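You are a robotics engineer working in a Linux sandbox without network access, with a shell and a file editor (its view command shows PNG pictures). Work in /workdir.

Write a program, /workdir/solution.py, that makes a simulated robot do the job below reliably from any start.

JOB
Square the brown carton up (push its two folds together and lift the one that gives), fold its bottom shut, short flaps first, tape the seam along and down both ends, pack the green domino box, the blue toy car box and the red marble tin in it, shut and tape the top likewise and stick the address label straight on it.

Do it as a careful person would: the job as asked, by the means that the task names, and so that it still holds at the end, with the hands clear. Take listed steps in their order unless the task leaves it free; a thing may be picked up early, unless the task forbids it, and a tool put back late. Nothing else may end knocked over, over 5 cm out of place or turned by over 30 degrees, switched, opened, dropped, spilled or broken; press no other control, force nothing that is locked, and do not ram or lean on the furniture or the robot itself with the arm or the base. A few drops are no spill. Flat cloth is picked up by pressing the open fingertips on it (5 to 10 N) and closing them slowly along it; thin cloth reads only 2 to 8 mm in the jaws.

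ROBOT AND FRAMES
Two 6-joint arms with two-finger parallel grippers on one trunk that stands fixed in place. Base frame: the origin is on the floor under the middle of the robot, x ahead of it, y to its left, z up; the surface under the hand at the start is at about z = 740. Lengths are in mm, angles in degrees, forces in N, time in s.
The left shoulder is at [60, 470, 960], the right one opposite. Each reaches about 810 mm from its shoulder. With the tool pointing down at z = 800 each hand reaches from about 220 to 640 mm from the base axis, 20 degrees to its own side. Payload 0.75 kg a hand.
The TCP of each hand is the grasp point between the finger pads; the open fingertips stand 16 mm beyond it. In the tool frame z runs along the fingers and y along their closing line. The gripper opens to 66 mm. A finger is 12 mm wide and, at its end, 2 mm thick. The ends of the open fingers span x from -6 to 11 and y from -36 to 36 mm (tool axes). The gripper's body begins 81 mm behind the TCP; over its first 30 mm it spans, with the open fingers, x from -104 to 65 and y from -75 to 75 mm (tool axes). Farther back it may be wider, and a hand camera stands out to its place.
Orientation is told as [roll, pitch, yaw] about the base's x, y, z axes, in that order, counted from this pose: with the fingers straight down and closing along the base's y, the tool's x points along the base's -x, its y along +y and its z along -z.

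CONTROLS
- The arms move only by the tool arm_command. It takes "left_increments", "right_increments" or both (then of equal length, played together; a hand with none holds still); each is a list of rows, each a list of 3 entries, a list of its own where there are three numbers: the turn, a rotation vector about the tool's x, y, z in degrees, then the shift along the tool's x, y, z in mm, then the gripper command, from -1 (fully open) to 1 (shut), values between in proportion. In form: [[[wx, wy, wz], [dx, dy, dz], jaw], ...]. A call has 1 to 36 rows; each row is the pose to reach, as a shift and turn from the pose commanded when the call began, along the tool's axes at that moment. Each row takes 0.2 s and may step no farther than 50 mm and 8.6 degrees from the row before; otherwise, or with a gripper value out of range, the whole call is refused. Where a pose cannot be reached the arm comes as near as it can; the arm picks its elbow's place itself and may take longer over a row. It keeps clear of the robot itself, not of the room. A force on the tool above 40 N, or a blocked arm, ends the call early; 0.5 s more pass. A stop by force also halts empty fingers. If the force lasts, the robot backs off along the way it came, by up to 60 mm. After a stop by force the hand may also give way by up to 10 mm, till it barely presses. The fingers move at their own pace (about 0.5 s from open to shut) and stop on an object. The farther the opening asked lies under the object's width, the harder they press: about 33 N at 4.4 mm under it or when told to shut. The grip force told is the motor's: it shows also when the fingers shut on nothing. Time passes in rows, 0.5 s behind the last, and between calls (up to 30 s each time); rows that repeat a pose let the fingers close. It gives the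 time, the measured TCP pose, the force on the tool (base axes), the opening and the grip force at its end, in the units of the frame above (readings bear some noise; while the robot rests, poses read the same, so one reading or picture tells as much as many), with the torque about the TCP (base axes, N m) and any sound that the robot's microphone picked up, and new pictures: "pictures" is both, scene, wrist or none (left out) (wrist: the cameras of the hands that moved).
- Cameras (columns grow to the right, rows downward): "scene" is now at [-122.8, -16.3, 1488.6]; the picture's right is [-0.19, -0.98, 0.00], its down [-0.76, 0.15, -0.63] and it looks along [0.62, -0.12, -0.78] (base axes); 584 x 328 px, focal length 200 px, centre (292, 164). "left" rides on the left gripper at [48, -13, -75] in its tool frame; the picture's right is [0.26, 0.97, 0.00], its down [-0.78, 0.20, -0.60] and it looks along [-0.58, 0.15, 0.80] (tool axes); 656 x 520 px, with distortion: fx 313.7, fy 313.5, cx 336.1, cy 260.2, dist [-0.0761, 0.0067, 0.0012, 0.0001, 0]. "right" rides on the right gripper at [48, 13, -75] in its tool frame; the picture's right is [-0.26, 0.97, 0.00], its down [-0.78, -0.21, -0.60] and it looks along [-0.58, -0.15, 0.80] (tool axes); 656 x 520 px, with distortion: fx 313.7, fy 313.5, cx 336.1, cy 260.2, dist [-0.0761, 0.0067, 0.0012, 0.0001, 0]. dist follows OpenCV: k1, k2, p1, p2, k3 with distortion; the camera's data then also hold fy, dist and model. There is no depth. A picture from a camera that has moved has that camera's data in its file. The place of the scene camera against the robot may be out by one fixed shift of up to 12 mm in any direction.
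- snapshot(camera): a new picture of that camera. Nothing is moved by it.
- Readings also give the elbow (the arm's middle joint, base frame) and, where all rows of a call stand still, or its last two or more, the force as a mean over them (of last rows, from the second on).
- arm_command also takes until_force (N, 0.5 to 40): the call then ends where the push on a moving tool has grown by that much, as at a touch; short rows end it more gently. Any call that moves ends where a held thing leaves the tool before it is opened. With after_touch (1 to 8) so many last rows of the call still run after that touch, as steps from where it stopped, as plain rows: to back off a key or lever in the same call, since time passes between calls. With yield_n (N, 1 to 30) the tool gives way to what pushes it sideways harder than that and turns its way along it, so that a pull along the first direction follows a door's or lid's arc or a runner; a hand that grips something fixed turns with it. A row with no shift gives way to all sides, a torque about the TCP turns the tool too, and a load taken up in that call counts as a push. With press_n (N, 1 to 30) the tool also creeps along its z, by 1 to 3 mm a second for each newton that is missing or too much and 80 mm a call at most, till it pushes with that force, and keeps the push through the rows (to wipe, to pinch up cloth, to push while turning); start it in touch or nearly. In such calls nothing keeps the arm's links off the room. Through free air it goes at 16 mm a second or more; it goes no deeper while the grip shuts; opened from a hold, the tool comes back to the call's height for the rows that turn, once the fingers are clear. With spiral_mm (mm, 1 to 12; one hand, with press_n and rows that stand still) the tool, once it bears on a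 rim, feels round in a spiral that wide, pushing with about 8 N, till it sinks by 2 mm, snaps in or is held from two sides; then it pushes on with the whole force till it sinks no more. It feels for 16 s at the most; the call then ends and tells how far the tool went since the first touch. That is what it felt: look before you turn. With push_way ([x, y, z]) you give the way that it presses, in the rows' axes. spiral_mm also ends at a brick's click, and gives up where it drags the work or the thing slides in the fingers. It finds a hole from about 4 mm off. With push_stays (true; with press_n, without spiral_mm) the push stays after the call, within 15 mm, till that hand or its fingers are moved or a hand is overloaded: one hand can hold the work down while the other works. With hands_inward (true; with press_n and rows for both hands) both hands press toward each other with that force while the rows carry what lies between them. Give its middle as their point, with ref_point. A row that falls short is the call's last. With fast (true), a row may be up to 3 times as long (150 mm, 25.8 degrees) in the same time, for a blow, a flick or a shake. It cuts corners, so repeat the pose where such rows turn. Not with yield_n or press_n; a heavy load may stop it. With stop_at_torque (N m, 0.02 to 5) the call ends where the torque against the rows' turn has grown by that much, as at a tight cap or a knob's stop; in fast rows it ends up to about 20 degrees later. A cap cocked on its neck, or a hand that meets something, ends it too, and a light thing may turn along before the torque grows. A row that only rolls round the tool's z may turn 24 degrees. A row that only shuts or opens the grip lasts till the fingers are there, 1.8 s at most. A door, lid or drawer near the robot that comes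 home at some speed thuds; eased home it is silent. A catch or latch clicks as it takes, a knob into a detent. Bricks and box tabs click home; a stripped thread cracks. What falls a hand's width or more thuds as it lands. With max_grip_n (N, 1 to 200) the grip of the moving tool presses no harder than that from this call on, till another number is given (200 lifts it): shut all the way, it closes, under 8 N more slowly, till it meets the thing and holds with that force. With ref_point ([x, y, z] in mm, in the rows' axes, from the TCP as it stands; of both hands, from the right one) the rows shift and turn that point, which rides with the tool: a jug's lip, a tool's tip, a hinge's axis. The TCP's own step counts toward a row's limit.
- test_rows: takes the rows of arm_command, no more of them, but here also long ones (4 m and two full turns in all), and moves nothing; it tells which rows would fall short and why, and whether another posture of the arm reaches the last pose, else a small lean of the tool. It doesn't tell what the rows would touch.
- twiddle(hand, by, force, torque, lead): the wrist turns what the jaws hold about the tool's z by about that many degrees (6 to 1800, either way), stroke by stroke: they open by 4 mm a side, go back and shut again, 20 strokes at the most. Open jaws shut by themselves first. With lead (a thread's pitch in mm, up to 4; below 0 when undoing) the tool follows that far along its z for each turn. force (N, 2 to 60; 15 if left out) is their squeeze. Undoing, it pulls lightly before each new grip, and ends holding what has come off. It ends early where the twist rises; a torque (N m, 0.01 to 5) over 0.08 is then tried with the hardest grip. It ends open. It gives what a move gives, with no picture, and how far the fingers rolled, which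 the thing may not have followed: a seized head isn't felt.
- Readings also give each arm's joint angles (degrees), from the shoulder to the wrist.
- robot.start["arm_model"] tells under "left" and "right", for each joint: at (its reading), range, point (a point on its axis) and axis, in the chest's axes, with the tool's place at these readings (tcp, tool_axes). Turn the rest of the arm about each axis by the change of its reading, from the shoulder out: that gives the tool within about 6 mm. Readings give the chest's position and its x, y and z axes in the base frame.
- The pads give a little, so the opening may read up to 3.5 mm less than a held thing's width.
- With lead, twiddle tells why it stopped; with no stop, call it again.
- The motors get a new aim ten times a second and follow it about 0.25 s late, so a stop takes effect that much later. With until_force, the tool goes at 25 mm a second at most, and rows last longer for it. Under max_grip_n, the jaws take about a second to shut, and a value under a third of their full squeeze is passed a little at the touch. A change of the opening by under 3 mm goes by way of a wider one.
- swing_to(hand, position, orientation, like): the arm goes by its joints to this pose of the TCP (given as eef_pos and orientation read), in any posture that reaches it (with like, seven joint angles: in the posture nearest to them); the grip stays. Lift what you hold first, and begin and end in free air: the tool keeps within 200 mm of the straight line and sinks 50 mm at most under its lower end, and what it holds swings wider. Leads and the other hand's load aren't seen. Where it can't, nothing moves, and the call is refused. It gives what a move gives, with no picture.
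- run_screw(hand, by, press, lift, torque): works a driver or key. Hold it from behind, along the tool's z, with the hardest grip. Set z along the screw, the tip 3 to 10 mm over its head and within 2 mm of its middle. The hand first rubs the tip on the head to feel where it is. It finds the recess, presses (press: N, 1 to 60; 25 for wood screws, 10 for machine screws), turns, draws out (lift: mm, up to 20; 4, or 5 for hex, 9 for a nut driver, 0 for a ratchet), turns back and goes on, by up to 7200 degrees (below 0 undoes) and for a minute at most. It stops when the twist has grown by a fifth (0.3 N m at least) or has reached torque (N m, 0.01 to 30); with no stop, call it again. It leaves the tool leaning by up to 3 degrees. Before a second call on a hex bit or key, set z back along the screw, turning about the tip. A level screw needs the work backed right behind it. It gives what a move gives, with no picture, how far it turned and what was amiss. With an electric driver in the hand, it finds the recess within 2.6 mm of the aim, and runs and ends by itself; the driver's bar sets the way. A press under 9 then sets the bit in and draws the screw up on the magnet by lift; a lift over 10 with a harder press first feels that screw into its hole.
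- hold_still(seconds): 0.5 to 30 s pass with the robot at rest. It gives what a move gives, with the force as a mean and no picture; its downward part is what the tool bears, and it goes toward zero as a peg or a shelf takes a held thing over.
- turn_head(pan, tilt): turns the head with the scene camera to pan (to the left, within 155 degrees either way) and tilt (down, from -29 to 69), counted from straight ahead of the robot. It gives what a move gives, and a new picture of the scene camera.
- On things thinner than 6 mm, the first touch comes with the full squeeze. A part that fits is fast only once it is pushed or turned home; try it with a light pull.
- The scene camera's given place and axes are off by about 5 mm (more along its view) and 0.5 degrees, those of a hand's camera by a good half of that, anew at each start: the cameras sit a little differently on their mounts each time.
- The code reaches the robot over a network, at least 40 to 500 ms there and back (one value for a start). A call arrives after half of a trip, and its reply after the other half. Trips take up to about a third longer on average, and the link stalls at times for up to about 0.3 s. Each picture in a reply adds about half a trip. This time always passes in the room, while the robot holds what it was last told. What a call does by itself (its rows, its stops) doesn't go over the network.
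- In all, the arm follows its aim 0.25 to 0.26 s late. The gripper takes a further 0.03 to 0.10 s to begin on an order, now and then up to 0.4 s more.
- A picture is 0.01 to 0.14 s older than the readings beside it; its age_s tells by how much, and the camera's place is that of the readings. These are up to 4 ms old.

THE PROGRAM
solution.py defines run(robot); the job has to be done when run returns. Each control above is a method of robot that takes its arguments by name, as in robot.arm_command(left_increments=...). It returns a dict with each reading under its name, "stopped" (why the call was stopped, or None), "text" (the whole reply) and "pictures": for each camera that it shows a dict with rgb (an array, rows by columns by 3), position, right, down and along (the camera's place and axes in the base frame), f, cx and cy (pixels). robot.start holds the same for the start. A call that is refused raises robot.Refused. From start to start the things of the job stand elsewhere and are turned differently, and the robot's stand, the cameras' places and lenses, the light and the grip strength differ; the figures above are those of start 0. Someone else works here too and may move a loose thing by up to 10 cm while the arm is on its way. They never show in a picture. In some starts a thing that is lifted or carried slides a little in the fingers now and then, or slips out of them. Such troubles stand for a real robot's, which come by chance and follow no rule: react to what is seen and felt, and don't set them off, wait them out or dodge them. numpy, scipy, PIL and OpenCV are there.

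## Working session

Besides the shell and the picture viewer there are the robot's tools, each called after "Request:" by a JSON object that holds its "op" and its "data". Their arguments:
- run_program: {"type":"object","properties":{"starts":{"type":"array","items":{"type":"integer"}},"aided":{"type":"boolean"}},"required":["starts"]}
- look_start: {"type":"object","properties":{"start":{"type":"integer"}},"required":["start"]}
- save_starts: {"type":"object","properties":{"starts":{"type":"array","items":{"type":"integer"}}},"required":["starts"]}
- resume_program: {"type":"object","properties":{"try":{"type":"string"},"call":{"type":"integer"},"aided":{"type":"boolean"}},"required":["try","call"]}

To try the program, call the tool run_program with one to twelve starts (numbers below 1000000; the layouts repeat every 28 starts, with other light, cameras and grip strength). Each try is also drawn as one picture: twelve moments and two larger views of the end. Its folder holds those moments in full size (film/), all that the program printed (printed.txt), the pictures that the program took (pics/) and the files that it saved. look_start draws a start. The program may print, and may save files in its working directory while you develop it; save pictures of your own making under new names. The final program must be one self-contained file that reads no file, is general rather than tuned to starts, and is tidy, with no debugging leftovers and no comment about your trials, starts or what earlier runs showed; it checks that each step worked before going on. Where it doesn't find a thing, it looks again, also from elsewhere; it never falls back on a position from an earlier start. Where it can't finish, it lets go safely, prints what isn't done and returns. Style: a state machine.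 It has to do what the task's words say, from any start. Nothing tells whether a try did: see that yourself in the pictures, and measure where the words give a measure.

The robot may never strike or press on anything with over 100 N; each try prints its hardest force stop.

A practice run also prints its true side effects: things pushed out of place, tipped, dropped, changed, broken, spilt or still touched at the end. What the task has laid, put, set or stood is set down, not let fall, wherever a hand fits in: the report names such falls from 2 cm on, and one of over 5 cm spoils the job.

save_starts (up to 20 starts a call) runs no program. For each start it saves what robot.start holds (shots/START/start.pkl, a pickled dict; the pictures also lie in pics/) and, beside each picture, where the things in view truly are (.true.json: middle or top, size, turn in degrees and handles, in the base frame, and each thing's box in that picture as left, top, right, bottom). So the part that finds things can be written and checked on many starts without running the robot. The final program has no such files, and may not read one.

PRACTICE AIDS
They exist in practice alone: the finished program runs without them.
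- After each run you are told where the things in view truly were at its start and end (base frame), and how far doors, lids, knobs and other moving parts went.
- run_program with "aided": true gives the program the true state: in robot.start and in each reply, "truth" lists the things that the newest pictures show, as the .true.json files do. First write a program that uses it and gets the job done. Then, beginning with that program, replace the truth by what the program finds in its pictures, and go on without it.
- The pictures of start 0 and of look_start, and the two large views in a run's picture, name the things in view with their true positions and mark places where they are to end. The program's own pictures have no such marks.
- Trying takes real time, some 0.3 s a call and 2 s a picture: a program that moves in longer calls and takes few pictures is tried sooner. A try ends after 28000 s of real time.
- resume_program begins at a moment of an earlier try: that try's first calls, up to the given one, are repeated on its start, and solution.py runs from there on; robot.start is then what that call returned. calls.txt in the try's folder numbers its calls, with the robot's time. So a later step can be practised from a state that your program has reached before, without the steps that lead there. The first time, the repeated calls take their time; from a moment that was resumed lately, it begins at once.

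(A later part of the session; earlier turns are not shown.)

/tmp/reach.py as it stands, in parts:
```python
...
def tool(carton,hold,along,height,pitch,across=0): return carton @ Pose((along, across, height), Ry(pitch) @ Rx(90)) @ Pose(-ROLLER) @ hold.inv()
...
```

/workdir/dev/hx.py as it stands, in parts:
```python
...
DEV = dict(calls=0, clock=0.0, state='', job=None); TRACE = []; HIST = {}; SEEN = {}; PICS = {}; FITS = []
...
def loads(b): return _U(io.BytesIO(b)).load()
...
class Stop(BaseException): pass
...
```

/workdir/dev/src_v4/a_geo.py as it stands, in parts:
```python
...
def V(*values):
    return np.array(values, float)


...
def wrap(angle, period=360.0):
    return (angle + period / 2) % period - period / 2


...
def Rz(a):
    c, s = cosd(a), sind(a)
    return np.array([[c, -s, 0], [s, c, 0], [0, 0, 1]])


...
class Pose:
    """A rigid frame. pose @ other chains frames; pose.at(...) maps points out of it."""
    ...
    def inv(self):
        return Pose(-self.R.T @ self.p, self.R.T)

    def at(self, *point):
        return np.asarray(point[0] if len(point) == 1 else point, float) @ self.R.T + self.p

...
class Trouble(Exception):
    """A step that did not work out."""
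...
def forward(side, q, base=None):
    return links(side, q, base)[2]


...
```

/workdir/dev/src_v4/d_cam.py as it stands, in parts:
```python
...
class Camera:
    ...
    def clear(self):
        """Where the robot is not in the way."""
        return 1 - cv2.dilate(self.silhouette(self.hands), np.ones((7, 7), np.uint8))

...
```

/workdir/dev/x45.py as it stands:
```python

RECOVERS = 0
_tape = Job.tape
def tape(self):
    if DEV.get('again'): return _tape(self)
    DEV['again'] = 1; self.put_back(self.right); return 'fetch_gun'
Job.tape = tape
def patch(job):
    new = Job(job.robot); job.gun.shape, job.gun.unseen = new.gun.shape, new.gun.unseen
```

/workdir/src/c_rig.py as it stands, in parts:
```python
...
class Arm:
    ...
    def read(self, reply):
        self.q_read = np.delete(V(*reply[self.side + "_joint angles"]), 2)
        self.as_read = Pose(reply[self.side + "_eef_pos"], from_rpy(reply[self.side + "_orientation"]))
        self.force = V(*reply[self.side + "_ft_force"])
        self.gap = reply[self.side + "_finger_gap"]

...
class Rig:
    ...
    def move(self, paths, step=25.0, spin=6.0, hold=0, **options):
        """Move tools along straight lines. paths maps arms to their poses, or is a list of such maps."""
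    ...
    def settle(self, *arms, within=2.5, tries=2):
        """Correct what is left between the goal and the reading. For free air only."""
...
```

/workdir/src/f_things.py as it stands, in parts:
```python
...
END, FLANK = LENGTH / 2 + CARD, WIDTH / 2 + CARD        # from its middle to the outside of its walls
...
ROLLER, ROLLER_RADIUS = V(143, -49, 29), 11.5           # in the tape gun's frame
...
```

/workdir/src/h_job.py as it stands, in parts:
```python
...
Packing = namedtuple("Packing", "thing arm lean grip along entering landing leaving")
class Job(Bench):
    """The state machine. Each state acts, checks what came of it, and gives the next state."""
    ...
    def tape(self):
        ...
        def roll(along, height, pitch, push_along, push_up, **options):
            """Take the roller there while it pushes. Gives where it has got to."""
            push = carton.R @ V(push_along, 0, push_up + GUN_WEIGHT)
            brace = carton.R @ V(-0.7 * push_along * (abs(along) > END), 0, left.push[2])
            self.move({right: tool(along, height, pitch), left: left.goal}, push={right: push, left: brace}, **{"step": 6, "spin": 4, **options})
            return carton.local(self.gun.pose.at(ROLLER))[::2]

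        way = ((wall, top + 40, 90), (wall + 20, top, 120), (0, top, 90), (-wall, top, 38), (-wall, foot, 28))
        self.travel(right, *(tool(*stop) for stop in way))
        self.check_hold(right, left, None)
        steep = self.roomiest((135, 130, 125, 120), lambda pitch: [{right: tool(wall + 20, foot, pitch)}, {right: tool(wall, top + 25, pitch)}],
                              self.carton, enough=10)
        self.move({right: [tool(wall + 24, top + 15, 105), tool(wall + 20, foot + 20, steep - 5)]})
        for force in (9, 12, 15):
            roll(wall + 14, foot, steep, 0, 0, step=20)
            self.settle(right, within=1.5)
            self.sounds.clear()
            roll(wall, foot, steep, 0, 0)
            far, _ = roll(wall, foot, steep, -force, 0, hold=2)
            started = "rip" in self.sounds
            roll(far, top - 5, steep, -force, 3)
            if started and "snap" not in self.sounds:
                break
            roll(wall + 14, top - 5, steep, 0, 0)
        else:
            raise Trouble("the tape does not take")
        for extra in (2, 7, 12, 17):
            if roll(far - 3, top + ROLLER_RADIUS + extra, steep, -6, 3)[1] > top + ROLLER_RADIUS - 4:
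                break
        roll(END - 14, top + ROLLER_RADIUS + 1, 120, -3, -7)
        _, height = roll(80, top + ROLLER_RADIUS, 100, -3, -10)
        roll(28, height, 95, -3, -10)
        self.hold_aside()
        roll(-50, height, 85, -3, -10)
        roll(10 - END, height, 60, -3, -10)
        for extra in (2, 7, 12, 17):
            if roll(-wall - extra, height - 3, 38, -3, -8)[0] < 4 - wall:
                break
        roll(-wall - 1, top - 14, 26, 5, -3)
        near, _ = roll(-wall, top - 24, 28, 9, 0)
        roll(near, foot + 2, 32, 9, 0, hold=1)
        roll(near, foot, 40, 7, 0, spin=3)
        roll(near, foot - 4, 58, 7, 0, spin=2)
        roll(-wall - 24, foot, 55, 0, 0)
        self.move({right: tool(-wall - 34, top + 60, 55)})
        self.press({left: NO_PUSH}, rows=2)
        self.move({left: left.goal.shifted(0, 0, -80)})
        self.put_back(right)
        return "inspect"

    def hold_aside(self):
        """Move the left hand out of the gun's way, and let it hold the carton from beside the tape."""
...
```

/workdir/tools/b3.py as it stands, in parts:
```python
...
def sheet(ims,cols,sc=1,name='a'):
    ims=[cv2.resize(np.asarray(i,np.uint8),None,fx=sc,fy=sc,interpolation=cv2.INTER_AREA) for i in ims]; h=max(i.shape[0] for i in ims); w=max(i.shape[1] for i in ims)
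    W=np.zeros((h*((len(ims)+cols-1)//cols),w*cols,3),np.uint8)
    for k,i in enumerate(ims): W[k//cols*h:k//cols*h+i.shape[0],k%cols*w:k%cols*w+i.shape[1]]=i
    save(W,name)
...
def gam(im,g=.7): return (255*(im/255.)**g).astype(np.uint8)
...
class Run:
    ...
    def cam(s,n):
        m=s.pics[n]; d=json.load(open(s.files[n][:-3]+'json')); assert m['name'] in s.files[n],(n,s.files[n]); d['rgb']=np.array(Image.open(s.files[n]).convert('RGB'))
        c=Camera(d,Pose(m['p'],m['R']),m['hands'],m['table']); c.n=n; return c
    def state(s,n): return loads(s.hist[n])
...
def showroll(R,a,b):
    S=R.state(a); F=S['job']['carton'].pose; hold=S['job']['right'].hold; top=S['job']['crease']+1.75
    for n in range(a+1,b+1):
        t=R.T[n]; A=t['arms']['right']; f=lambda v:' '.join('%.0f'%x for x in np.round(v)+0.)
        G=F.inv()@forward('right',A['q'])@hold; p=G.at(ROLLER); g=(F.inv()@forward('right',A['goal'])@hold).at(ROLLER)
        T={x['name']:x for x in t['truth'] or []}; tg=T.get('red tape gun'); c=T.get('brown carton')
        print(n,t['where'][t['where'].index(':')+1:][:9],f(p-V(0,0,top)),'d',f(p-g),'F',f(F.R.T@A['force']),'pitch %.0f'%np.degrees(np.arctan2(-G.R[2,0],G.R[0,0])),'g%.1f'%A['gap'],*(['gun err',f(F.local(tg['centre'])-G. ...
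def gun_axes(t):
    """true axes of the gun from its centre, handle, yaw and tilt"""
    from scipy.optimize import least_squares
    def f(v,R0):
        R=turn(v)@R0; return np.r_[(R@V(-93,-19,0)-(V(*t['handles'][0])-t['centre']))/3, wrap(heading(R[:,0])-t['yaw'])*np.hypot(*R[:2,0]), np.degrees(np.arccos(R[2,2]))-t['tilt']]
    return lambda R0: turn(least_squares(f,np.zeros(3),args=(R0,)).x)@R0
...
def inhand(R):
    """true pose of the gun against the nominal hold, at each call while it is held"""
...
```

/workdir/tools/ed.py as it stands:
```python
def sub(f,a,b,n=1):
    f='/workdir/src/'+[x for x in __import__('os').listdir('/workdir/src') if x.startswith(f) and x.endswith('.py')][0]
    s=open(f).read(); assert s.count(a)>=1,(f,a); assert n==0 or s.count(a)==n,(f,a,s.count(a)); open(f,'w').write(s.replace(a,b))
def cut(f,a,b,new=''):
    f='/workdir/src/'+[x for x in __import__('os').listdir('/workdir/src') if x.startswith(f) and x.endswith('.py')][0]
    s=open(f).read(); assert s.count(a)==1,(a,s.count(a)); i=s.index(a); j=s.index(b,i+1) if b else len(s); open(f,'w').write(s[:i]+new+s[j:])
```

```bash
cd /workdir; W=200 tools/log 077; python3 -c "
exec(open('tools/b3.py').read())
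R=Run('077/25')
for x in inhand(R): print(x if x=='\n' else ' '.join(str(np.round(v)) if isinstance(v,np.ndarray) else str(v) for v in x))
print(sorted(R.hist))
"
```

```text
02:38:56
-- 077_start25
resumed, off by [0.3 0.2 -0.3 -0.6 -0.5 1.2] [0.9 0.9 -0.1 5.3 -0.5 -4.5]
#162 t378 == fetch_gun [402 -59] -41 [2 95 95 90 90] | [350 -119 876] -41 bb=90 bt=-3 fb=90 ft=4 lb=92 lw=88 rb=92
#164 t384 confirm tape gun q0.62 s0.78 d [8 -1 0] [0 0 -1] err [-5 -3 0]
#169 t395 has_moved tape gun q0.72 s0.96 d [-3 1 0] [0 0 1] err [-2 -4 0]
#178 t417 == tape [402 -59] -41 [2 95 95 90 90] | [351 -118 876] -41 bb=90 bt=-3 fb=90 ft=4 lb=92 lw=88 rb=92
#210 t487 ! tape:1763 put_back>travel heard: snap
#223 t516 confirm carton q0.86 s0.91 d [2 14 0] [0 0 0] [3 95 95 90 90]
#223 t516 confirm carton q0.87 s0.91 d [2 14 0] [0 0 0] [3 95 95 86 88]
#223 t516 == check_tape [412 -50] -41 [3 95 95 86 88] | [353 -117 876] -41 bb=90 bt=-1 fb=90 ft=2 lb=90 lw=88 rb=92
#227 t530 -> hold_shut orange 0.016/1 orange 1.000/1 orange 1.000/1 orange 0.692/1.0
#227 t530 == hold_shut [412 -50] -41 [3 95 95 86 88] | [353 -117 876] -41 bb=90 bt=-1 fb=90 ft=2 lb=90 lw=88 rb=92
#241 t560 == fetch_gun [406 -51] -41 [3 95 95 90 90] | [350 -119 876] -41 bb=90 bt=-3 fb=90 ft=4 lb=90 lw=88 rb=92
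#257 t598 == tape [406 -51] -41 [3 95 95 90 90] | [351 -117 876] -41 bb=90 bt=-1 fb=90 ft=3 lb=90 lw=88 rb=92
tape: the tape does not take
#282 t633 == recover [406 -51] -41 [3 95 95 90 90] | [351 -117 876] -41 bb=90 bt=-1 fb=90 ft=2 lb=90 lw=88 rb=92
#282 t633 end


156 tape: [-2 11  0] [-41 -13  17] [  3.  -5. -32.] 21.7
157 tape: [-2  4 -1] [-41 -13  18] [  4.  -6. -11.] 22.2
158 tape: [-1  5 -1] [-41 -14  19] [  3.  -5. -15.] 21.9
159 tape: [-1  5  0] [-42 -14  18] [  5.  -5. -13.] 21.9
160 tape: [0 0 0] [-40 -14  19] [ 3. -4.  1.] 21.9


173 fetch [ 0  3 -1] [-36 -13  18] [ -2.  -5. -10.] 21.8
174 fetch [0 6 0] [-37 -13  16] [ -1.  -5. -17.] 21.8
175 fetch [ 1  6 -1] [-37 -20  15] [ -2.   0. -18.] 21.8
176 fetch [ 1  6 -1] [-36 -21  16] [ -2.   0. -19.] 21.8
177 fetch [ 0 -7 -1] [-35 -21  16] [-7.  1. 23.] 21.7
178 fetch [ 2 -7 -1] [-35 -21  17] [-7.  1. 22.] 21.8
179 tape: [ 7 -7  0] [-37 -23  19] [-4.  3. 17.] 21.8
180 tape: [ 7 -7  0] [-37 -23  19] [-4.  3. 17.] 21.8
181 tape: [ 6 -7  0] [-36 -23  19] [-5.  3. 17.] 21.8
182 tape: [ 0 -8 -1] [-35 -21  16] [-7.  2. 25.] 21.8
183 tape: [ 0 -8 -1] [-34 -20  16] [-8. -1. 25.] 21.8
184 tape: [ 0 -7 -1] [-33 -21  16] [-9. -1. 24.] 21.8
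185 tape: [ 1 -7 -1] [-33 -21  16] [-9.  1. 22.] 21.8
186 tape: [ 0 -8 -1] [-34 -21  16] [-8.  1. 24.] 21.8
187 tape: [ 0 -7  1] [-35 -20  17] [-6.  6. 23.] 21.9
188 tape: [-1 -7  3] [-34 -20  15] [-6. 12. 25.] 22.8
189 tape: [ 0 -7  3] [-35 -20  16] [-5. 14. 24.] 22.8
190 tape: [ 0 -7  4] [-34 -20  17] [-6. 14. 23.] 22.8
191 tape: [ 1 -7 -3] [-35 -21  16] [-8. -6. 21.] 22.7
192 tape: [ 1 -8 -6] [-36 -22  17] [ -9. -13.  23.] 22.8
193 tape: [ 2 -8 -5] [-36 -23  17] [ -9. -12.  24.] 23.3
194 tape: [ 2 -8 -6] [-36 -23  18] [ -9. -13.  24.] 23.3
195 tape: [ 2 -8 -6] [-36 -23  18] [ -9. -13.  24.] 23.3
196 tape: [ 2 -8 -6] [-36 -22  18] [-10. -16.  24.] 23.3
197 tape: [ 2 -8 -6] [-35 -22  18] [-11. -14.  24.] 23.3
198 tape: [-1 -9 -8] [-35 -22  18] [-13. -21.  27.] 23.7
199 tape: [ 0 -9  7] [-36 -21  19] [-4. 24. 26.] 23.4
200 tape: [ 1 -6 -5] [-38 -21  19] [ -5. -11.  16.] 22.5
201 tape: [ 0 -6 -5] [-37 -21  20] [ -6. -11.  15.] 22.5
202 tape: [ 0 -6 -5] [-38 -21  20] [ -5. -12.  14.] 22.5
203 tape: [ 1 -6 -7] [-38 -22  20] [ -7. -16.  15.] 22.7
204 tape: [ 2 -6 -6] [-37 -22  19] [ -8. -16.  16.] 22.7
205 tape: [ 1 -7 -6] [-36 -23  19] [ -9. -14.  19.] 22.7
206 tape: [ 2 -7 -7] [-36 -22  20] [ -9. -17.  18.] 22.7
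207 tape: [ 1 -7 -6] [-37 -22  20] [ -8. -14.  19.] 22.7
208 tape: [ 1 -7 -6] [-37 -22  19] [ -8. -15.  19.] 22.7
209 tape: [ 1 -7 -6] [-36 -22  20] [ -8. -13.  18.] 22.7
210 tape: [ 0 -9 -1] [-33 -22  20] [-9.  2. 25.] 21.8
211 tape: [-1  6 -1] [-38 -13  17] [ -1.  -6. -18.] 21.8
212 tape: [0 6 0] [-37 -13  17] [ -2.  -5. -19.] 21.8
213 tape: [-1  3 -1] [-37 -13  18] [ -2.  -6. -11.] 21.9
214 tape: [-2  4 -1] [-37 -13  17] [ -1.  -6. -11.] 22.1
215 tape: [-1  4  0] [-36 -13  18] [ -3.  -5. -12.] 22.1
216 tape: [ 0  0 -1] [-36 -14  18] [-3. -5. -1.] 22.1


252 fetch [-3  4  0] [-37 -13  17] [ 0. -5. -9.] 22.0
253 fetch [-1  6  0] [-37 -13  16] [  1.  -4. -17.] 22.0
254 fetch [ 0  6 -1] [-36 -21  15] [ -1.   1. -17.] 22.0
255 fetch [ 2  6 -1] [-37 -21  15] [  0.  -0. -18.] 22.0
256 fetch [  0 -10  -1] [-35 -21  18] [-7. -0. 31.] 22.0
257 fetch [  0 -10  -1] [-35 -21  17] [-7. -0. 32.] 22.0
258 tape: [ -1 -11   0] [-37 -21  17] [-5.  3. 34.] 22.0
259 tape: [ -1 -11   0] [-37 -21  17] [-5.  3. 34.] 22.0
260 tape: [ -1 -11   0] [-37 -21  17] [-5.  3. 34.] 22.0
261 tape: [  1 -10  -1] [-34 -21  17] [-8.  2. 31.] 22.0
262 tape: [  1 -10  -1] [-34 -21  17] [-8. -1. 30.] 22.0
263 tape: [  0 -10  -1] [-33 -21  17] [-9.  1. 31.] 22.0
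264 tape: [  0 -10  -1] [-34 -21  16] [-9.  0. 32.] 22.0
265 tape: [  0 -10  -1] [-34 -20  17] [-9. -1. 31.] 22.0
266 tape: [ -1 -10   1] [-35 -20  17] [-7.  8. 33.] 22.5
267 tape: [ -1 -10   3] [-35 -20  16] [-5. 14. 32.] 23.0
268 tape: [ 1 -8 -1] [-35 -21  16] [-6.  1. 27.] 21.9
269 tape: [ 0 -8  0] [-36 -20  17] [-5.  2. 27.] 21.9
270 tape: [ 1 -8 -1] [-36 -21  16] [-5.  2. 26.] 21.9
271 tape: [ 0 -8 -1] [-35 -21  17] [-5.  1. 27.] 21.9
272 tape: [ 1 -8  0] [-35 -21  17] [-5.  3. 26.] 21.9
273 tape: [-1 -9  3] [-35 -20  17] [-4. 14. 28.] 23.2
274 tape: [-1 -8  7] [-36 -20  17] [-2. 26. 28.] 24.0
275 tape: [ 1 -7  1] [-36 -21  17] [-3.  5. 22.] 22.1
276 tape: [-1 -7  0] [-37 -21  16] [-3.  5. 25.] 22.1
277 tape: [ 0 -7  1] [-38 -21  17] [-2.  7. 23.] 22.1
278 tape: [ 0 -7  0] [-37 -20  17] [-3.  4. 23.] 22.1
279 tape: [ 0 -7  1] [-37 -21  17] [-3.  7. 24.] 22.1
280 tape: [-2 -7  6] [-37 -20  16] [-1. 24. 25.] 24.2
281 tape: [-3 -8  9] [-37 -20  16] [-1. 33. 26.] 24.6
282 tape: [ 0 -5  0] [-38 -21  16] [-0.  4. 16.] 22.2
[162, 178, 218, 223, 227, 241, 257, 282]
```

```bash
cd /workdir && python3 -c "
exec(open('tools/b3.py').read())
R=Run('077/25')
showroll(R,178,210); showroll(R,257,282)
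print([(n,p['name']) for n,p in R.pics.items()])
for f in R.fits: print(f['n'],f['by'],loads(f['thing']).name,np.round(f['match'],2),end='; ')
ims=[gam(R.cam(n).rgb)[30:550,250:906] if R.cam(n).rgb.shape[1]>700 else gam(R.cam(n).rgb) for n in (225,227,180,259)]
sheet(ims,2,.9)
"; grep -c . runs/077_start25/printed.txt; grep -n "confirm tape\|snap" runs/077_start25/printed.txt
```

```text
179 1724 trav 131 3 32 d -4 3 -8 F -2 -4 -8 pitch 90 g21.8 gun err 4 -1 0 c 0 -78 136 -41.0
180 1725 chec 131 3 32 d -4 3 -8 F -2 -4 -8 pitch 90 g21.8 gun err 4 -1 0 c 0 -78 136 -41.0
181 1725 chec 131 3 32 d -4 3 -8 F -2 -4 -8 pitch 90 g21.8 gun err 4 -1 1 c 0 -78 136 -41.0
182 1728 move 152 -3 -36 d -2 3 -10 F -8 -8 -4 pitch 130 g21.8 gun err 4 -2 -1 c 0 -78 136 -41.0
183 1730 roll 147 -2 -54 d 0 4 -8 F 1 1 -2 pitch 135 g21.8 gun err 4 -2 0 c 0 -78 136 -41.0
184 1731 sett 145 -8 -55 d -2 -1 -8 F 0 -2 -5 pitch 136 g21.8 gun err 4 -2 1 c 0 -78 136 -41.0
185 1731 sett 148 -7 -50 d 1 0 -3 F -1 -1 -6 pitch 135 g21.8 gun err 5 -2 1 c 0 -78 136 -41.0
186 1733 roll 134 -6 -52 d 1 1 -6 F 9 9 -7 pitch 135 g21.8 gun err 5 -2 -1 c 0 -78 136 -41.0
187 1734 roll 132 -6 -54 d -2 0 -8 F 12 7 -5 pitch 134 g21.9 gun err 5 0 0 c 0 -78 136 -41.0 heard: rip
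188 1736 roll 128 -5 -15 d -4 2 -9 F 4 -1 -8 pitch 133 g22.8 gun err 7 -2 0 c 0 -78 136 -41.0 heard: rip
189 1743 roll 128 -4 2 d -1 2 -10 F 2 0 -9 pitch 134 g22.8 gun err 7 -1 -1 c 0 -78 136 -41.0 heard: rip
190 1743 roll 122 -3 14 d -7 4 -4 F 3 0 -7 pitch 135 g22.8 gun err 7 -1 0 c 0 -78 136 -41.0 heard: rip
191 1745 roll 98 -1 6 d -11 5 -4 F 7 8 2 pitch 122 g22.7 gun err 2 -1 0 c 1 -79 136 -41.0 heard: rip
192 1746 roll 66 -3 4 d -13 3 -6 F 3 7 6 pitch 102 g22.8 gun err 1 0 -1 c 1 -79 136 -41.0 heard: rip, rip
193 1747 roll 15 -2 4 d -12 5 0 F 4 6 9 pitch 97 g23.3 gun err 2 -1 -1 c 1 -79 136 -41.0 heard: rip
194 1748 hold 15 -2 5 d -13 5 1 F 4 7 8 pitch 97 g23.3 gun err 1 -1 -1 c 0 -78 136 -41.0
195 1748 hold 15 -2 5 d -13 5 1 F 3 7 9 pitch 97 g23.3 gun err 1 -1 -1 c 0 -78 136 -41.0
196 1748 hold 16 -2 4 d -12 4 0 F 2 5 6 pitch 97 g23.3 gun err 0 -1 0 c 1 -78 136 -41.0
197 1748 hold 15 -2 3 d -13 4 -1 F 2 5 7 pitch 97 g23.3 gun err 1 -1 0 c 1 -78 136 -41.0
198 1749 roll -59 -1 4 d -10 6 0 F 2 -5 8 pitch 87 g23.7 gun err 0 0 0 c 1 -78 136 -41.0 heard: rip, rip, rip
199 1750 roll -117 -4 -2 d -4 2 -6 F 4 -6 3 pitch 59 g23.4 gun err 4 1 8 c 1 -78 136 -41.0
200 1752 roll -147 -8 -21 d -11 -1 -23 F 10 -9 -5 pitch 39 g22.5 gun err 3 3 -1 c 0 -77 136 -41.0 heard: rip
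201 1754 roll -130 -4 -29 d 4 2 -14 F 10 -10 -4 pitch 27 g22.5 gun err 2 4 0 c 0 -77 136 -41.0
202 1755 roll -125 -2 -36 d 9 5 -11 F -12 11 -5 pitch 29 g22.5 gun err 3 4 -1 c 0 -77 136 -41.0
203 1756 roll -121 -1 -56 d 4 5 -12 F -12 10 -6 pitch 34 g22.7 gun err 3 4 -1 c 0 -77 136 -41.0
204 1757 roll -119 -1 -57 d 6 5 -11 F -9 9 -4 pitch 41 g22.7 gun err 2 2 -1 c 0 -77 136 -41.0
205 1758 roll -130 0 -55 d -5 7 -4 F -11 8 -1 pitch 60 g22.7 gun err 2 2 0 c 0 -77 136 -41.0
206 1759 roll -162 -5 -54 d -4 1 -7 F 7 -8 -5 pitch 56 g22.7 gun err 1 3 -1 c 0 -77 136 -41.0
207 1760 move -172 -4 51 d -3 2 -7 F 9 -10 -9 pitch 56 g22.7 gun err 2 3 -1 c 1 -76 136 -41.0
208 1761 pres -172 -4 51 d -4 3 -8 F 9 -10 -10 pitch 56 g22.7 gun err 2 2 -1 c 1 -76 136 -41.0
209 1762 move -172 -4 51 d -4 2 -8 F 8 -10 -9 pitch 56 g22.7 gun err 2 2 0 c 1 -76 136 -41.0
210 1763 put_ 37 87 99 d 0 4 -13 F 3 9 0 pitch 134 g21.8 gun err 6 -2 0 c 1 -76 136 -41.0 heard: snap
258 1724 trav 131 4 34 d -4 4 -6 F 0 0 -4 pitch 91 g22.0 gun err 4 -2 1 c 2 -86 136 -41.0
259 1725 chec 131 4 34 d -4 4 -6 F 0 0 -4 pitch 91 g22.0 gun err 4 -2 1 c 2 -86 136 -41.0
260 1725 chec 131 4 34 d -4 4 -6 F 0 0 -4 pitch 91 g22.0 gun err 4 -2 1 c 2 -86 136 -41.0
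261 1728 move 152 4 -35 d -1 3 -9 F -8 -8 -5 pitch 130 g22.0 gun err 5 -3 1 c 2 -86 136 -41.0
262 1730 roll 146 4 -55 d -1 3 -8 F 0 2 -1 pitch 135 g22.0 gun err 5 -2 1 c 2 -86 136 -41.0
263 1731 sett 148 1 -56 d 0 0 -9 F 3 2 -3 pitch 135 g22.0 gun err 5 -2 1 c 2 -86 136 -41.0
264 1731 sett 149 1 -50 d 2 -1 -3 F 2 2 -5 pitch 135 g22.0 gun err 5 -3 1 c 2 -86 136 -41.0
265 1733 roll 137 2 -54 d 3 1 -7 F 9 8 -5 pitch 135 g22.0 gun err 4 -2 1 c 2 -86 136 -41.0
266 1734 roll 132 2 -55 d -1 1 -9 F 12 6 -6 pitch 134 g22.5 gun err 6 -2 0 c 2 -86 136 -41.0
267 1736 roll 129 3 -17 d -4 2 -10 F 5 0 -10 pitch 133 g23.0 gun err 7 -2 -1 c 3 -87 136 -41.0 heard: rip
268 1739 roll 148 3 -15 d 0 1 -9 F -8 -7 -4 pitch 135 g21.9 gun err 4 -2 0 c 3 -87 136 -41.0
269 1730 roll 151 3 -54 d 3 2 -7 F 1 2 -1 pitch 134 g21.9 gun err 3 -1 -1 c 3 -87 136 -41.0
270 1731 sett 149 2 -55 d 1 1 -9 F -3 -1 -5 pitch 135 g21.9 gun err 4 -2 -1 c 3 -87 136 -41.0
271 1731 sett 148 2 -50 d 0 0 -4 F 4 3 -4 pitch 135 g21.9 gun err 3 -2 -1 c 3 -87 136 -41.0
272 1733 roll 137 3 -54 d 3 1 -7 F 9 8 -6 pitch 135 g21.9 gun err 4 -2 -1 c 3 -87 136 -41.0
273 1734 roll 128 2 -57 d -5 1 -10 F 12 6 -6 pitch 134 g23.2 gun err 6 -1 -1 c 2 -86 136 -41.0
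274 1736 roll 122 4 -18 d -7 3 -12 F 5 0 -9 pitch 133 g24.0 gun err 8 -1 -2 c 2 -86 136 -41.0 heard: rip
275 1739 roll 146 2 -15 d -1 0 -9 F -8 -8 -5 pitch 135 g22.1 gun err 3 -1 -2 c 3 -87 136 -41.0
276 1730 roll 148 4 -54 d 1 2 -7 F 2 0 -2 pitch 135 g22.1 gun err 3 -1 -3 c 3 -87 136 -41.0
277 1731 sett 148 3 -55 d 1 2 -9 F 2 2 -4 pitch 135 g22.1 gun err 3 0 -3 c 3 -87 136 -41.0
278 1731 sett 148 1 -54 d 0 -1 -7 F 0 2 -5 pitch 135 g22.1 gun err 3 0 -2 c 3 -87 136 -41.0
279 1733 roll 137 3 -55 d 3 2 -9 F 9 9 -6 pitch 135 g22.1 gun err 4 -1 -3 c 3 -87 136 -41.0
280 1734 roll 123 2 -56 d -10 1 -9 F 12 7 -5 pitch 134 g24.2 gun err 7 0 -3 c 2 -86 136 -41.0
281 1736 roll 119 2 -20 d -5 1 -14 F 8 0 -10 pitch 132 g24.6 gun err 10 0 -3 c 2 -86 136 -41.0 heard: rip
282 1739 roll 147 2 -14 d 0 1 -8 F -8 -8 -4 pitch 135 g22.2 gun err 2 1 -3 c 2 -86 136 -41.0
[(164, 'right'), (169, 'right'), (180, 'left'), (181, 'scene'), (221, 'left'), (222, 'right'), (223, 'scene'), (225, 'right'), (227, 'right'), (229, 'right'), (232, 'scene'), (241, 'right'), (243, 'right'), (249, 'right'), (259, 'left'), (260, 'scene')]
164 confirm tape gun [0.6 0.8]; 169 has_moved tape gun [0.7 1. ]; 181 confirm tape gun [0.9 0.9]; 223 confirm carton [0.9 0.9]; 223 confirm carton [0.9 0.9]; 229 confirm tape gun [0.8 1. ]; 232 has_moved carton [0.9 0.9]; 241 confirm carton [0.9 0.7]; 243 confirm tape gun [0.8 0.9]; 249 has_moved tape gun [0.7 1. ]; 260 confirm tape gun [0.9 0.9]; 24
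3:#164 t384    confirm tape gun q0.62 s0.78 d [ 8 -1  0] [ 0  0 -1] err [-5 -3  0]
6:#181 t420    confirm tape gun q0.87 s0.88 d [-3  0 -3] [0 2 0] err [1 4 4]
7:#210 t487    ! tape:1763 put_back>travel heard: snap
13:#229 t534    confirm tape gun q0.81 s0.99 d [-1  1  0] [0 0 0] err [-1 -5  0]
17:#243 t564    confirm tape gun q0.77 s0.91 d [3 0 0] [0 0 0] err [-4 -5  0]
20:#260 t602    confirm tape gun q0.88 s0.88 d [-2  0 -1] [ 0 -1  0] err [1 4 3]
```

View /workdir/view/a.png

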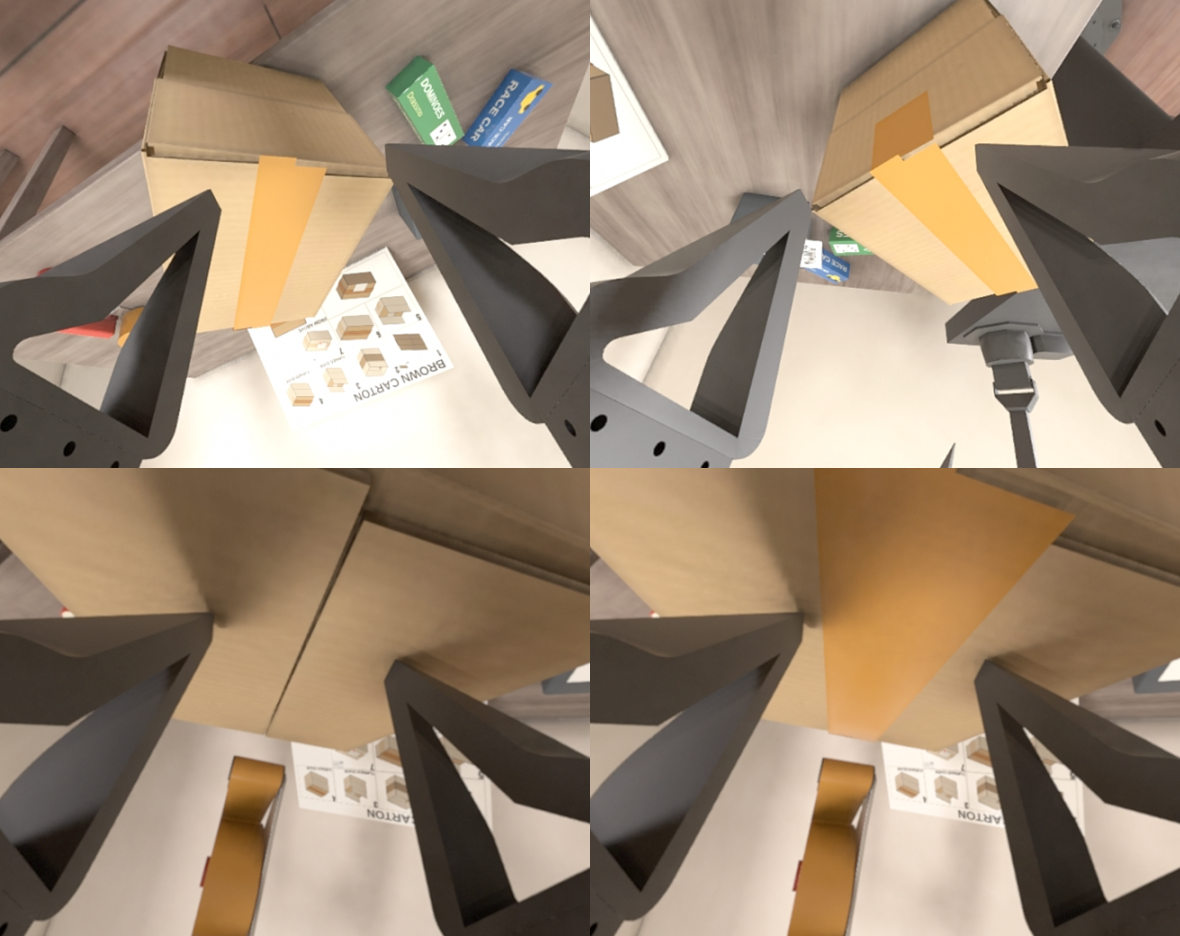

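```bash
cd /workdir && cat >> tools/b3.py <<'E'
def trueroll(R,a,b=None):
    """true roller place and pitch in the true carton frame"""
    S=R.state(a); hold=S['job']['right'].hold; top=S['job']['crease']+1.75; b=b or min(k for k in list(R.hist)+[max(R.T)] if k>a); F=None
    for n in range(a+1,b+1):
        t=R.T[n]; A=t['arms']['right']; f=lambda v:' '.join('%.0f'%x for x in np.round(v)+0.); T={x['name']:x for x in t['truth'] or []}; tg=T.get('red tape gun')
        if A['held']!='tape gun' or not tg: continue
        c=T.get('brown carton inside'); B=Pose(*t['things']['carton'][:2])
        if c: F=Pose(V(*c['top'][:2],740),Rz(B.yaw+wrap(c['yaw']-B.yaw,180)))
        G=Pose(*t['things']['tape gun'][:2]); Rt=gun_axes(tg)(G.R); Gt=F.inv()@Pose(V(*tg['centre'])-Rt@V(0,0,29),Rt)
        hold=forward('right',A['q']).inv()@G; Gg=B.inv()@forward('right',A['goal'])@hold; Gr=B.inv()@G; pit=lambda G:np.degrees(np.arctan2(-G.R[2,0],G.R[0,0]))
        print(n,t['where'][t['where'].index(':')+1:][:9],'goal',f(Gg.at(ROLLER)-V(0,0,top)),'%.0f'%pit(Gg),'| read',f(Gr.at(ROLLER)-V(0,0,top)),'| true',f(Gt.at(ROLLER)-V(0,0,top)),'%.0f'%pit(Gt),'ax %.0f %.0f'%(np.degrees(Gt.R[0,2]),np.degrees(Gt.R[2,2])),'| F',f(F.R.T@A['force']),'g%.1f'%A['gap'],*[e.replace('heard: ','') for e in t['extra']])
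E
python3 -c "
exec(open('tools/b3.py').read())
R=Run('077/25'); trueroll(R,178,210)
R=Run('067/7'); a=[k for k in sorted(R.hist) if R.state(k)['state']=='tape'][0]; trueroll(R,a)
"
```

```text
179 1724 trav goal 135 0 40 90 | read 131 3 32 | true 134 7 33 91 ax -9 -2 | F -2 -4 -8 g21.8
180 1725 chec goal 135 0 40 90 | read 131 3 32 | true 134 7 33 91 ax -9 -2 | F -2 -4 -8 g21.8
181 1725 chec goal 135 0 40 90 | read 131 3 32 | true 134 6 34 91 ax -9 -2 | F -2 -4 -8 g21.8
182 1728 move goal 155 0 -25 130 | read 153 3 -35 | true 154 -7 -35 131 ax -3 0 | F -8 -8 -4 g21.8
183 1730 roll goal 149 0 -45 135 | read 149 4 -53 | true 149 -6 -51 136 ax -3 0 | F 1 1 -2 g21.8
184 1731 sett goal 149 0 -45 135 | read 147 -1 -53 | true 148 -11 -51 137 ax -3 0 | F 0 -2 -5 g21.8
185 1731 sett goal 149 0 -45 135 | read 150 0 -48 | true 152 -8 -47 136 ax -4 -0 | F -1 -1 -6 g21.8
186 1733 roll goal 135 0 -45 135 | read 136 1 -51 | true 137 -9 -50 136 ax -3 0 | F 9 9 -7 g21.8
187 1734 roll goal 135 0 -45 135 | read 133 0 -53 | true 137 -9 -57 133 ax -2 -1 | F 12 7 -5 g21.9 rip
188 1736 roll goal 133 0 -5 135 | read 129 2 -14 | true 137 -9 -22 130 ax -1 -2 | F 4 -1 -8 g22.8 rip
189 1743 roll goal 130 0 14 135 | read 129 2 3 | true 137 -7 -6 130 ax -2 -1 | F 2 0 -9 g22.8 rip
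190 1743 roll goal 130 0 18 135 | read 123 4 15 | true 132 -5 5 131 ax -2 -1 | F 3 0 -7 g22.8 rip
191 1745 roll goal 109 0 12 120 | read 99 5 8 | true 94 -1 13 125 ax -2 0 | F 7 8 2 g22.7 rip
192 1746 roll goal 80 0 12 100 | read 67 3 6 | true 54 -5 11 108 ax -1 0 | F 3 7 6 g22.8 rip, rip
193 1747 roll goal 28 0 6 95 | read 16 5 6 | true 4 -6 11 103 ax -2 0 | F 4 6 9 g23.3 rip
194 1748 hold goal 28 0 6 95 | read 15 5 6 | true 1 -6 11 103 ax -2 -0 | F 4 7 8 g23.3
195 1748 hold goal 28 0 6 95 | read 15 5 6 | true 1 -6 11 103 ax -2 -0 | F 3 7 9 g23.3
196 1748 hold goal 28 0 6 95 | read 16 4 6 | true -1 -6 12 104 ax -2 0 | F 2 5 6 g23.3
197 1748 hold goal 28 0 6 95 | read 15 4 5 | true 0 -6 11 103 ax -2 -0 | F 2 5 7 g23.3
198 1749 roll goal -50 0 6 85 | read -59 6 6 | true -82 -8 11 95 ax 1 0 | F 2 -5 8 g23.7 rip, rip, rip
199 1750 roll goal -114 0 6 60 | read -118 2 -1 | true -98 -9 10 52 ax 0 1 | F 4 -6 3 g23.4
200 1752 roll goal -137 0 3 38 | read -148 -1 -20 | true -155 -4 -28 43 ax 0 0 | F 10 -9 -5 g22.5 rip
201 1754 roll goal -136 0 -14 26 | read -132 2 -28 | true -138 1 -38 32 ax -1 0 | F 10 -10 -4 g22.5
202 1755 roll goal -135 0 -24 28 | read -126 5 -35 | true -132 4 -45 34 ax -2 -1 | F -12 11 -5 g22.5
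203 1756 roll goal -126 0 -43 32 | read -122 5 -55 | true -133 4 -68 40 ax -3 -2 | F -12 10 -6 g22.7
204 1757 roll goal -126 0 -45 40 | read -120 5 -56 | true -133 2 -66 47 ax -3 -2 | F -9 9 -4 g22.7
205 1758 roll goal -126 0 -49 58 | read -131 7 -53 | true -145 1 -57 66 ax -3 -2 | F -11 8 -1 g22.7
206 1759 roll goal -159 0 -45 55 | read -163 1 -52 | true -181 -4 -58 63 ax -3 -1 | F 7 -8 -5 g22.7
207 1760 move goal -169 0 60 55 | read -172 2 53 | true -187 -4 47 62 ax -2 -1 | F 9 -10 -9 g22.7
208 1761 pres goal -169 0 60 55 | read -173 3 52 | true -188 -4 46 62 ax -2 -1 | F 9 -10 -10 g22.7
209 1762 move goal -169 0 60 55 | read -173 2 52 | true -187 -4 47 62 ax -2 -1 | F 8 -10 -9 g22.7
210 1763 put_ goal 41 88 112 133 | read 42 92 99 | true 42 78 100 134 ax -29 14 | F 3 9 0 g21.8 snapTraceback (most recent call last):
  File "<string>", line 4, in <module>
    R=Run('067/7'); a=[k for k in sorted(R.hist) if R.state(k)['state']=='tape'][0]; trueroll(R,a)
                                                    ~~~~~~~^^^
  File "<string>", line 31, in state
  File "all", line 1945, in loads
TypeError: Packing.__new__() missing 1 required positional argument: 'leaving'
```

```bash
cd /workdir && cat >> tools/b3.py <<'E'
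Packing.__new__.__defaults__=(0,0,0)
E
python3 -c "
exec(open('tools/b3.py').read())
for r in ('067/7','070/25'):
  R=Run(r); a=[k for k in sorted(R.hist) if R.state(k)['state']=='tape'][0]; print(r); trueroll(R,a,a+(32 if '67' in r else 22))
" | cut -c1-130
```

```text
067/7Traceback (most recent call last):
  File "<string>", line 4, in <module>
    R=Run(r); a=[k for k in sorted(R.hist) if R.state(k)['state']=='tape'][0]; print(r); trueroll(R,a,a+(32 if '67' in r else 22))
                                                                                         ~~~~~~~~^^^^^^^^^^^^^^^^^^^^^^^^^^^^^^^^^
  File "<string>", line 104, in trueroll
AttributeError: 'NoneType' object has no attribute 'inv'
```

```bash
cd /workdir && sed -i "s/or \[max(R.T)\] if k>a); F=None/XX/; s/if k>a); F=None/if k>a); F=S['job']['carton'].pose/" tools/b3.py && python3 -c "
exec(open('tools/b3.py').read())
for r in ('067/7','070/25'):
  R=Run(r); a=[k for k in sorted(R.hist) if R.state(k)['state']=='tape'][0]; print(r); trueroll(R,a,a+(30 if '67' in r else 20))
" | cut -c1-130
```

```text
067/7
208 1684 trav goal 179 -140 16 125 | read 180 -141 12 | true 180 -112 11 124 ax -12 -2 | F -5 -3 -6 g21.9
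209 1684 trav goal 155 0 -30 135 | read 156 2 -31 | true 156 30 -31 135 ax -8 -7 | F 1 2 -5 g21.9
210 1686 chec goal 155 0 -30 135 | read 156 2 -31 | true 156 30 -31 135 ax -8 -7 | F 1 2 -5 g21.9
211 1688 roll goal 149 0 -45 135 | read 149 0 -48 | true 149 5 -46 136 ax -3 -3 | F -8 -7 -4 g21.9
212 1689 sett goal 149 0 -45 135 | read 149 0 -45 | true 150 5 -44 136 ax -3 -3 | F 4 3 -4 g21.9
213 1691 roll goal 135 0 -45 135 | read 136 0 -46 | true 136 5 -45 136 ax -3 -3 | F 9 8 -5 g21.9
214 1692 roll goal 135 0 -45 135 | read 133 0 -46 | true 135 5 -48 133 ax -2 -4 | F 12 6 -5 g22.0 rip
215 1694 roll goal 133 0 -5 135 | read 131 1 -7 | true 135 6 -11 131 ax -2 -4 | F 6 1 -8 g21.9 rip
216 1701 roll goal 130 0 13 135 | read 119 1 18 | true 123 7 12 133 ax -2 -3 | F 2 1 -7 g21.9
217 1703 roll goal 110 0 12 120 | read 102 -2 10 | true 101 4 12 122 ax -1 -3 | F 6 8 2 g22.0 rip
218 1704 roll goal 80 0 11 100 | read 72 -2 9 | true 68 7 12 103 ax -3 -3 | F 4 6 4 g22.0 rip, rip
219 1705 roll goal 28 0 9 95 | read 21 -1 9 | true 17 9 11 97 ax -5 -4 | F 2 5 6 g22.0 rip, rip
220 1706 hold goal 28 0 9 95 | read 20 0 10 | true 18 6 11 97 ax -2 -4 | F 3 7 7 g22.0
221 1706 hold goal 28 0 9 95 | read 20 -1 9 | true 17 9 11 97 ax -5 -4 | F 2 5 6 g22.0
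222 1706 hold goal 28 0 9 95 | read 20 -2 10 | true 17 9 11 97 ax -5 -4 | F 2 3 4 g22.0
223 1706 hold goal 28 0 9 95 | read 20 -1 10 | true 18 6 11 97 ax -2 -4 | F 2 4 4 g22.0
224 1707 roll goal -50 0 9 85 | read -54 0 9 | true -57 5 11 86 ax 1 -4 | F 2 -6 6 g22.0 rip, rip
225 1708 roll goal -114 0 9 60 | read -110 -1 7 | true -105 1 10 56 ax 3 -1 | F 5 -5 2 g22.3 rip, rip, rip
226 1710 roll goal -137 0 6 38 | read -145 -6 -13 | true -144 -5 -11 38 ax 1 0 | F 9 -8 -7 g22.0
227 1712 roll goal -136 0 -14 26 | read -133 -1 -24 | true -135 0 -25 28 ax 0 -1 | F 7 -7 -4 g22.0
228 1713 roll goal -135 0 -24 28 | read -130 1 -28 | true -135 1 -34 32 ax -1 -2 | F -15 9 -4 g22.1
229 1714 roll goal -130 0 -43 32 | read -127 2 -48 | true -135 2 -56 38 ax -1 -2 | F -14 8 -4 g22.0 rip
230 1715 roll goal -130 0 -45 40 | read -126 1 -49 | true -135 2 -56 45 ax -1 -2 | F -11 9 -4 g22.0
231 1716 roll goal -130 0 -49 58 | read -130 2 -48 | true -143 2 -52 64 ax -0 -2 | F -10 9 -1 g22.0 snap
232 1717 roll goal -159 0 -45 55 | read -160 0 -48 | true -173 1 -53 60 ax -1 -2 | F 7 -7 -7 g22.0
233 1718 move goal -169 0 60 55 | read -171 0 57 | true -181 1 52 59 ax -1 -2 | F 8 -10 -9 g22.0
234 1719 pres goal -169 0 60 55 | read -171 0 58 | true -182 0 53 59 ax 1 -1 | F 8 -9 -10 g22.0
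235 1720 move goal -169 0 60 55 | read -171 0 57 | true -182 2 53 59 ax -0 -2 | F 7 -9 -9 g22.0
236 1721 put_ goal 507 -194 162 -32 | read 506 -191 157 | true 512 -183 136 -22 ax -11 52 | F 4 5 -7 g22.0
237 1721 put_ goal 505 -161 -88 -3 | read 503 -161 -92 | true 501 -162 -113 8 ax 7 57 | F 0 0 -5 g22.0
070/25
156 1700 trav goal 155 0 -30 135 | read 156 -1 -33 | true 160 35 -30 135 ax -11 -9 | F -9 -8 -4 g22.1
157 1700 trav goal 155 0 -30 135 | read 157 -1 -33 | true 161 36 -32 135 ax -11 -9 | F 5 4 -5 g22.1
158 1702 chec goal 155 0 -30 135 | read 157 -1 -33 | true 161 36 -32 135 ax -11 -9 | F 5 4 -5 g22.1
159 1704 roll goal 149 0 -45 135 | read 151 0 -47 | true 155 37 -45 135 ax -11 -9 | F 7 6 -3 g22.1
160 1705 sett goal 149 0 -45 135 | read 146 0 -46 | true 151 37 -43 136 ax -11 -9 | F -4 -3 -5 g22.1
161 1705 sett goal 149 0 -45 135 | read 150 0 -46 | true 156 36 -45 135 ax -11 -9 | F 6 6 -4 g22.1
162 1707 roll goal 135 0 -45 135 | read 136 1 -47 | true 140 37 -44 136 ax -11 -9 | F 9 9 -5 g22.1
163 1708 roll goal 135 0 -45 135 | read 132 0 -49 | true 140 34 -54 132 ax -9 -10 | F 12 7 -6 g22.5
164 1710 roll goal 132 0 -5 135 | read 130 0 -7 | true 139 35 -17 130 ax -8 -11 | F 4 0 -8 g22.9
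165 1713 roll goal 149 0 -5 135 | read 150 -2 -5 | true 155 32 -8 134 ax -10 -10 | F -9 -8 -6 g22.5
166 1704 roll goal 149 0 -45 135 | read 153 0 -46 | true 157 33 -48 134 ax -10 -10 | F 2 1 -2 g22.2
167 1705 sett goal 149 0 -45 135 | read 151 -1 -47 | true 156 34 -50 134 ax -11 -9 | F 2 1 -5 g22.2
168 1705 sett goal 149 0 -45 135 | read 147 0 -47 | true 152 34 -50 134 ax -11 -9 | F -3 -2 -5 g22.2
169 1707 roll goal 135 0 -45 135 | read 134 0 -47 | true 139 34 -51 134 ax -11 -9 | F 9 9 -6 g22.2
170 1708 roll goal 135 0 -45 135 | read 128 1 -49 | true 138 34 -62 129 ax -8 -11 | F 13 5 -6 g23.2
171 1710 roll goal 128 0 -5 135 | read 124 0 -10 | true 137 35 -25 127 ax -8 -11 | F 6 0 -10 g23.7
172 1713 roll goal 149 0 -5 135 | read 149 0 -6 | true 153 32 -13 133 ax -10 -10 | F -9 -8 -6 g22.5
173 1704 roll goal 149 0 -45 135 | read 152 1 -46 | true 156 33 -52 132 ax -9 -10 | F 1 1 -1 g22.5
174 1705 sett goal 149 0 -45 135 | read 150 0 -47 | true 153 32 -54 133 ax -10 -10 | F 2 2 -3 g22.5
175 1705 sett goal 149 0 -45 135 | read 146 -2 -49 | true 151 31 -57 134 ax -10 -9 | F 2 2 -5 g22.5
```

```bash
cd /workdir && python3 - <<'E'
exec(open('tools/ed.py').read())
cut('h','        for force in (9, 12, 15):','        self.move({right: tool(-wall - 34','''        roll(wall + 14, foot, steep, 0, 0, step=20)
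        self.settle(right, within=1.5)
        self.sounds.clear()
        roll(wall, foot, steep, 0, 0)
        for force in (8, 11, 14):
            far, _ = roll(wall, foot, steep, -force, 0, hold=2)
            if "rip" in self.sounds:
                break
        roll(far, top - 5, steep, -9, 3)
        if "rip" not in self.sounds:
            raise Trouble("the tape does not take")
        for extra in (2, 7, 12, 17, 22):
            if roll(far - 3, top + ROLLER_RADIUS + extra, steep, -6, 3)[1] > top + ROLLER_RADIUS - 4:
                break
        roll(END - 14, top + ROLLER_RADIUS + 1, 120, -3, -7)
        _, height = roll(80, top + ROLLER_RADIUS, 100, -3, -9)
        roll(28, height, 95, -3, -9)
        self.hold_aside()
        roll(-50, height, 85, -3, -9)
        roll(20 - END, height, 62, -3, -8)
        for extra in (-6, 0, 6, 12, 18):
            if roll(-wall - extra, height - 2, 38, -2, -6)[0] < 4 - wall:
                break
        for rise in (0, 8, 14):
            # The roller springs off the edge, and the tape goes on only from near where it last stuck.
            roll(-wall - 10, top + rise, 28, 0, 0)
            self.settle(right, within=3)
            roll(-wall, top + rise - 3, 28, 7, 0, hold=1)
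            near, _ = roll(-wall, top - 20, 28, 9, 0)
            roll(near, foot + 4, 32, 9, 0, hold=1)
            roll(near, foot + 2, 40, 7, 0, spin=3)
            roll(near, foot - 2, 58, 7, 0, spin=2)
            roll(-wall - 24, foot, 55, 0, 0)
            if "snap" in self.sounds:
                break
''')
E
cat >> dev/x45.py <<'E'
_ct = Job.check_tape
def check_tape(self):
    r = _ct(self)
    if not DEV.get('twice'): DEV['twice'] = 1; self.taped = False; return 'hold_shut'
    raise Stop()
Job.check_tape = check_tape
E
tools/mk stop=turn_over x=x45.py 070/25:155
```

```text
070_start25 155
built 02:41:09
```

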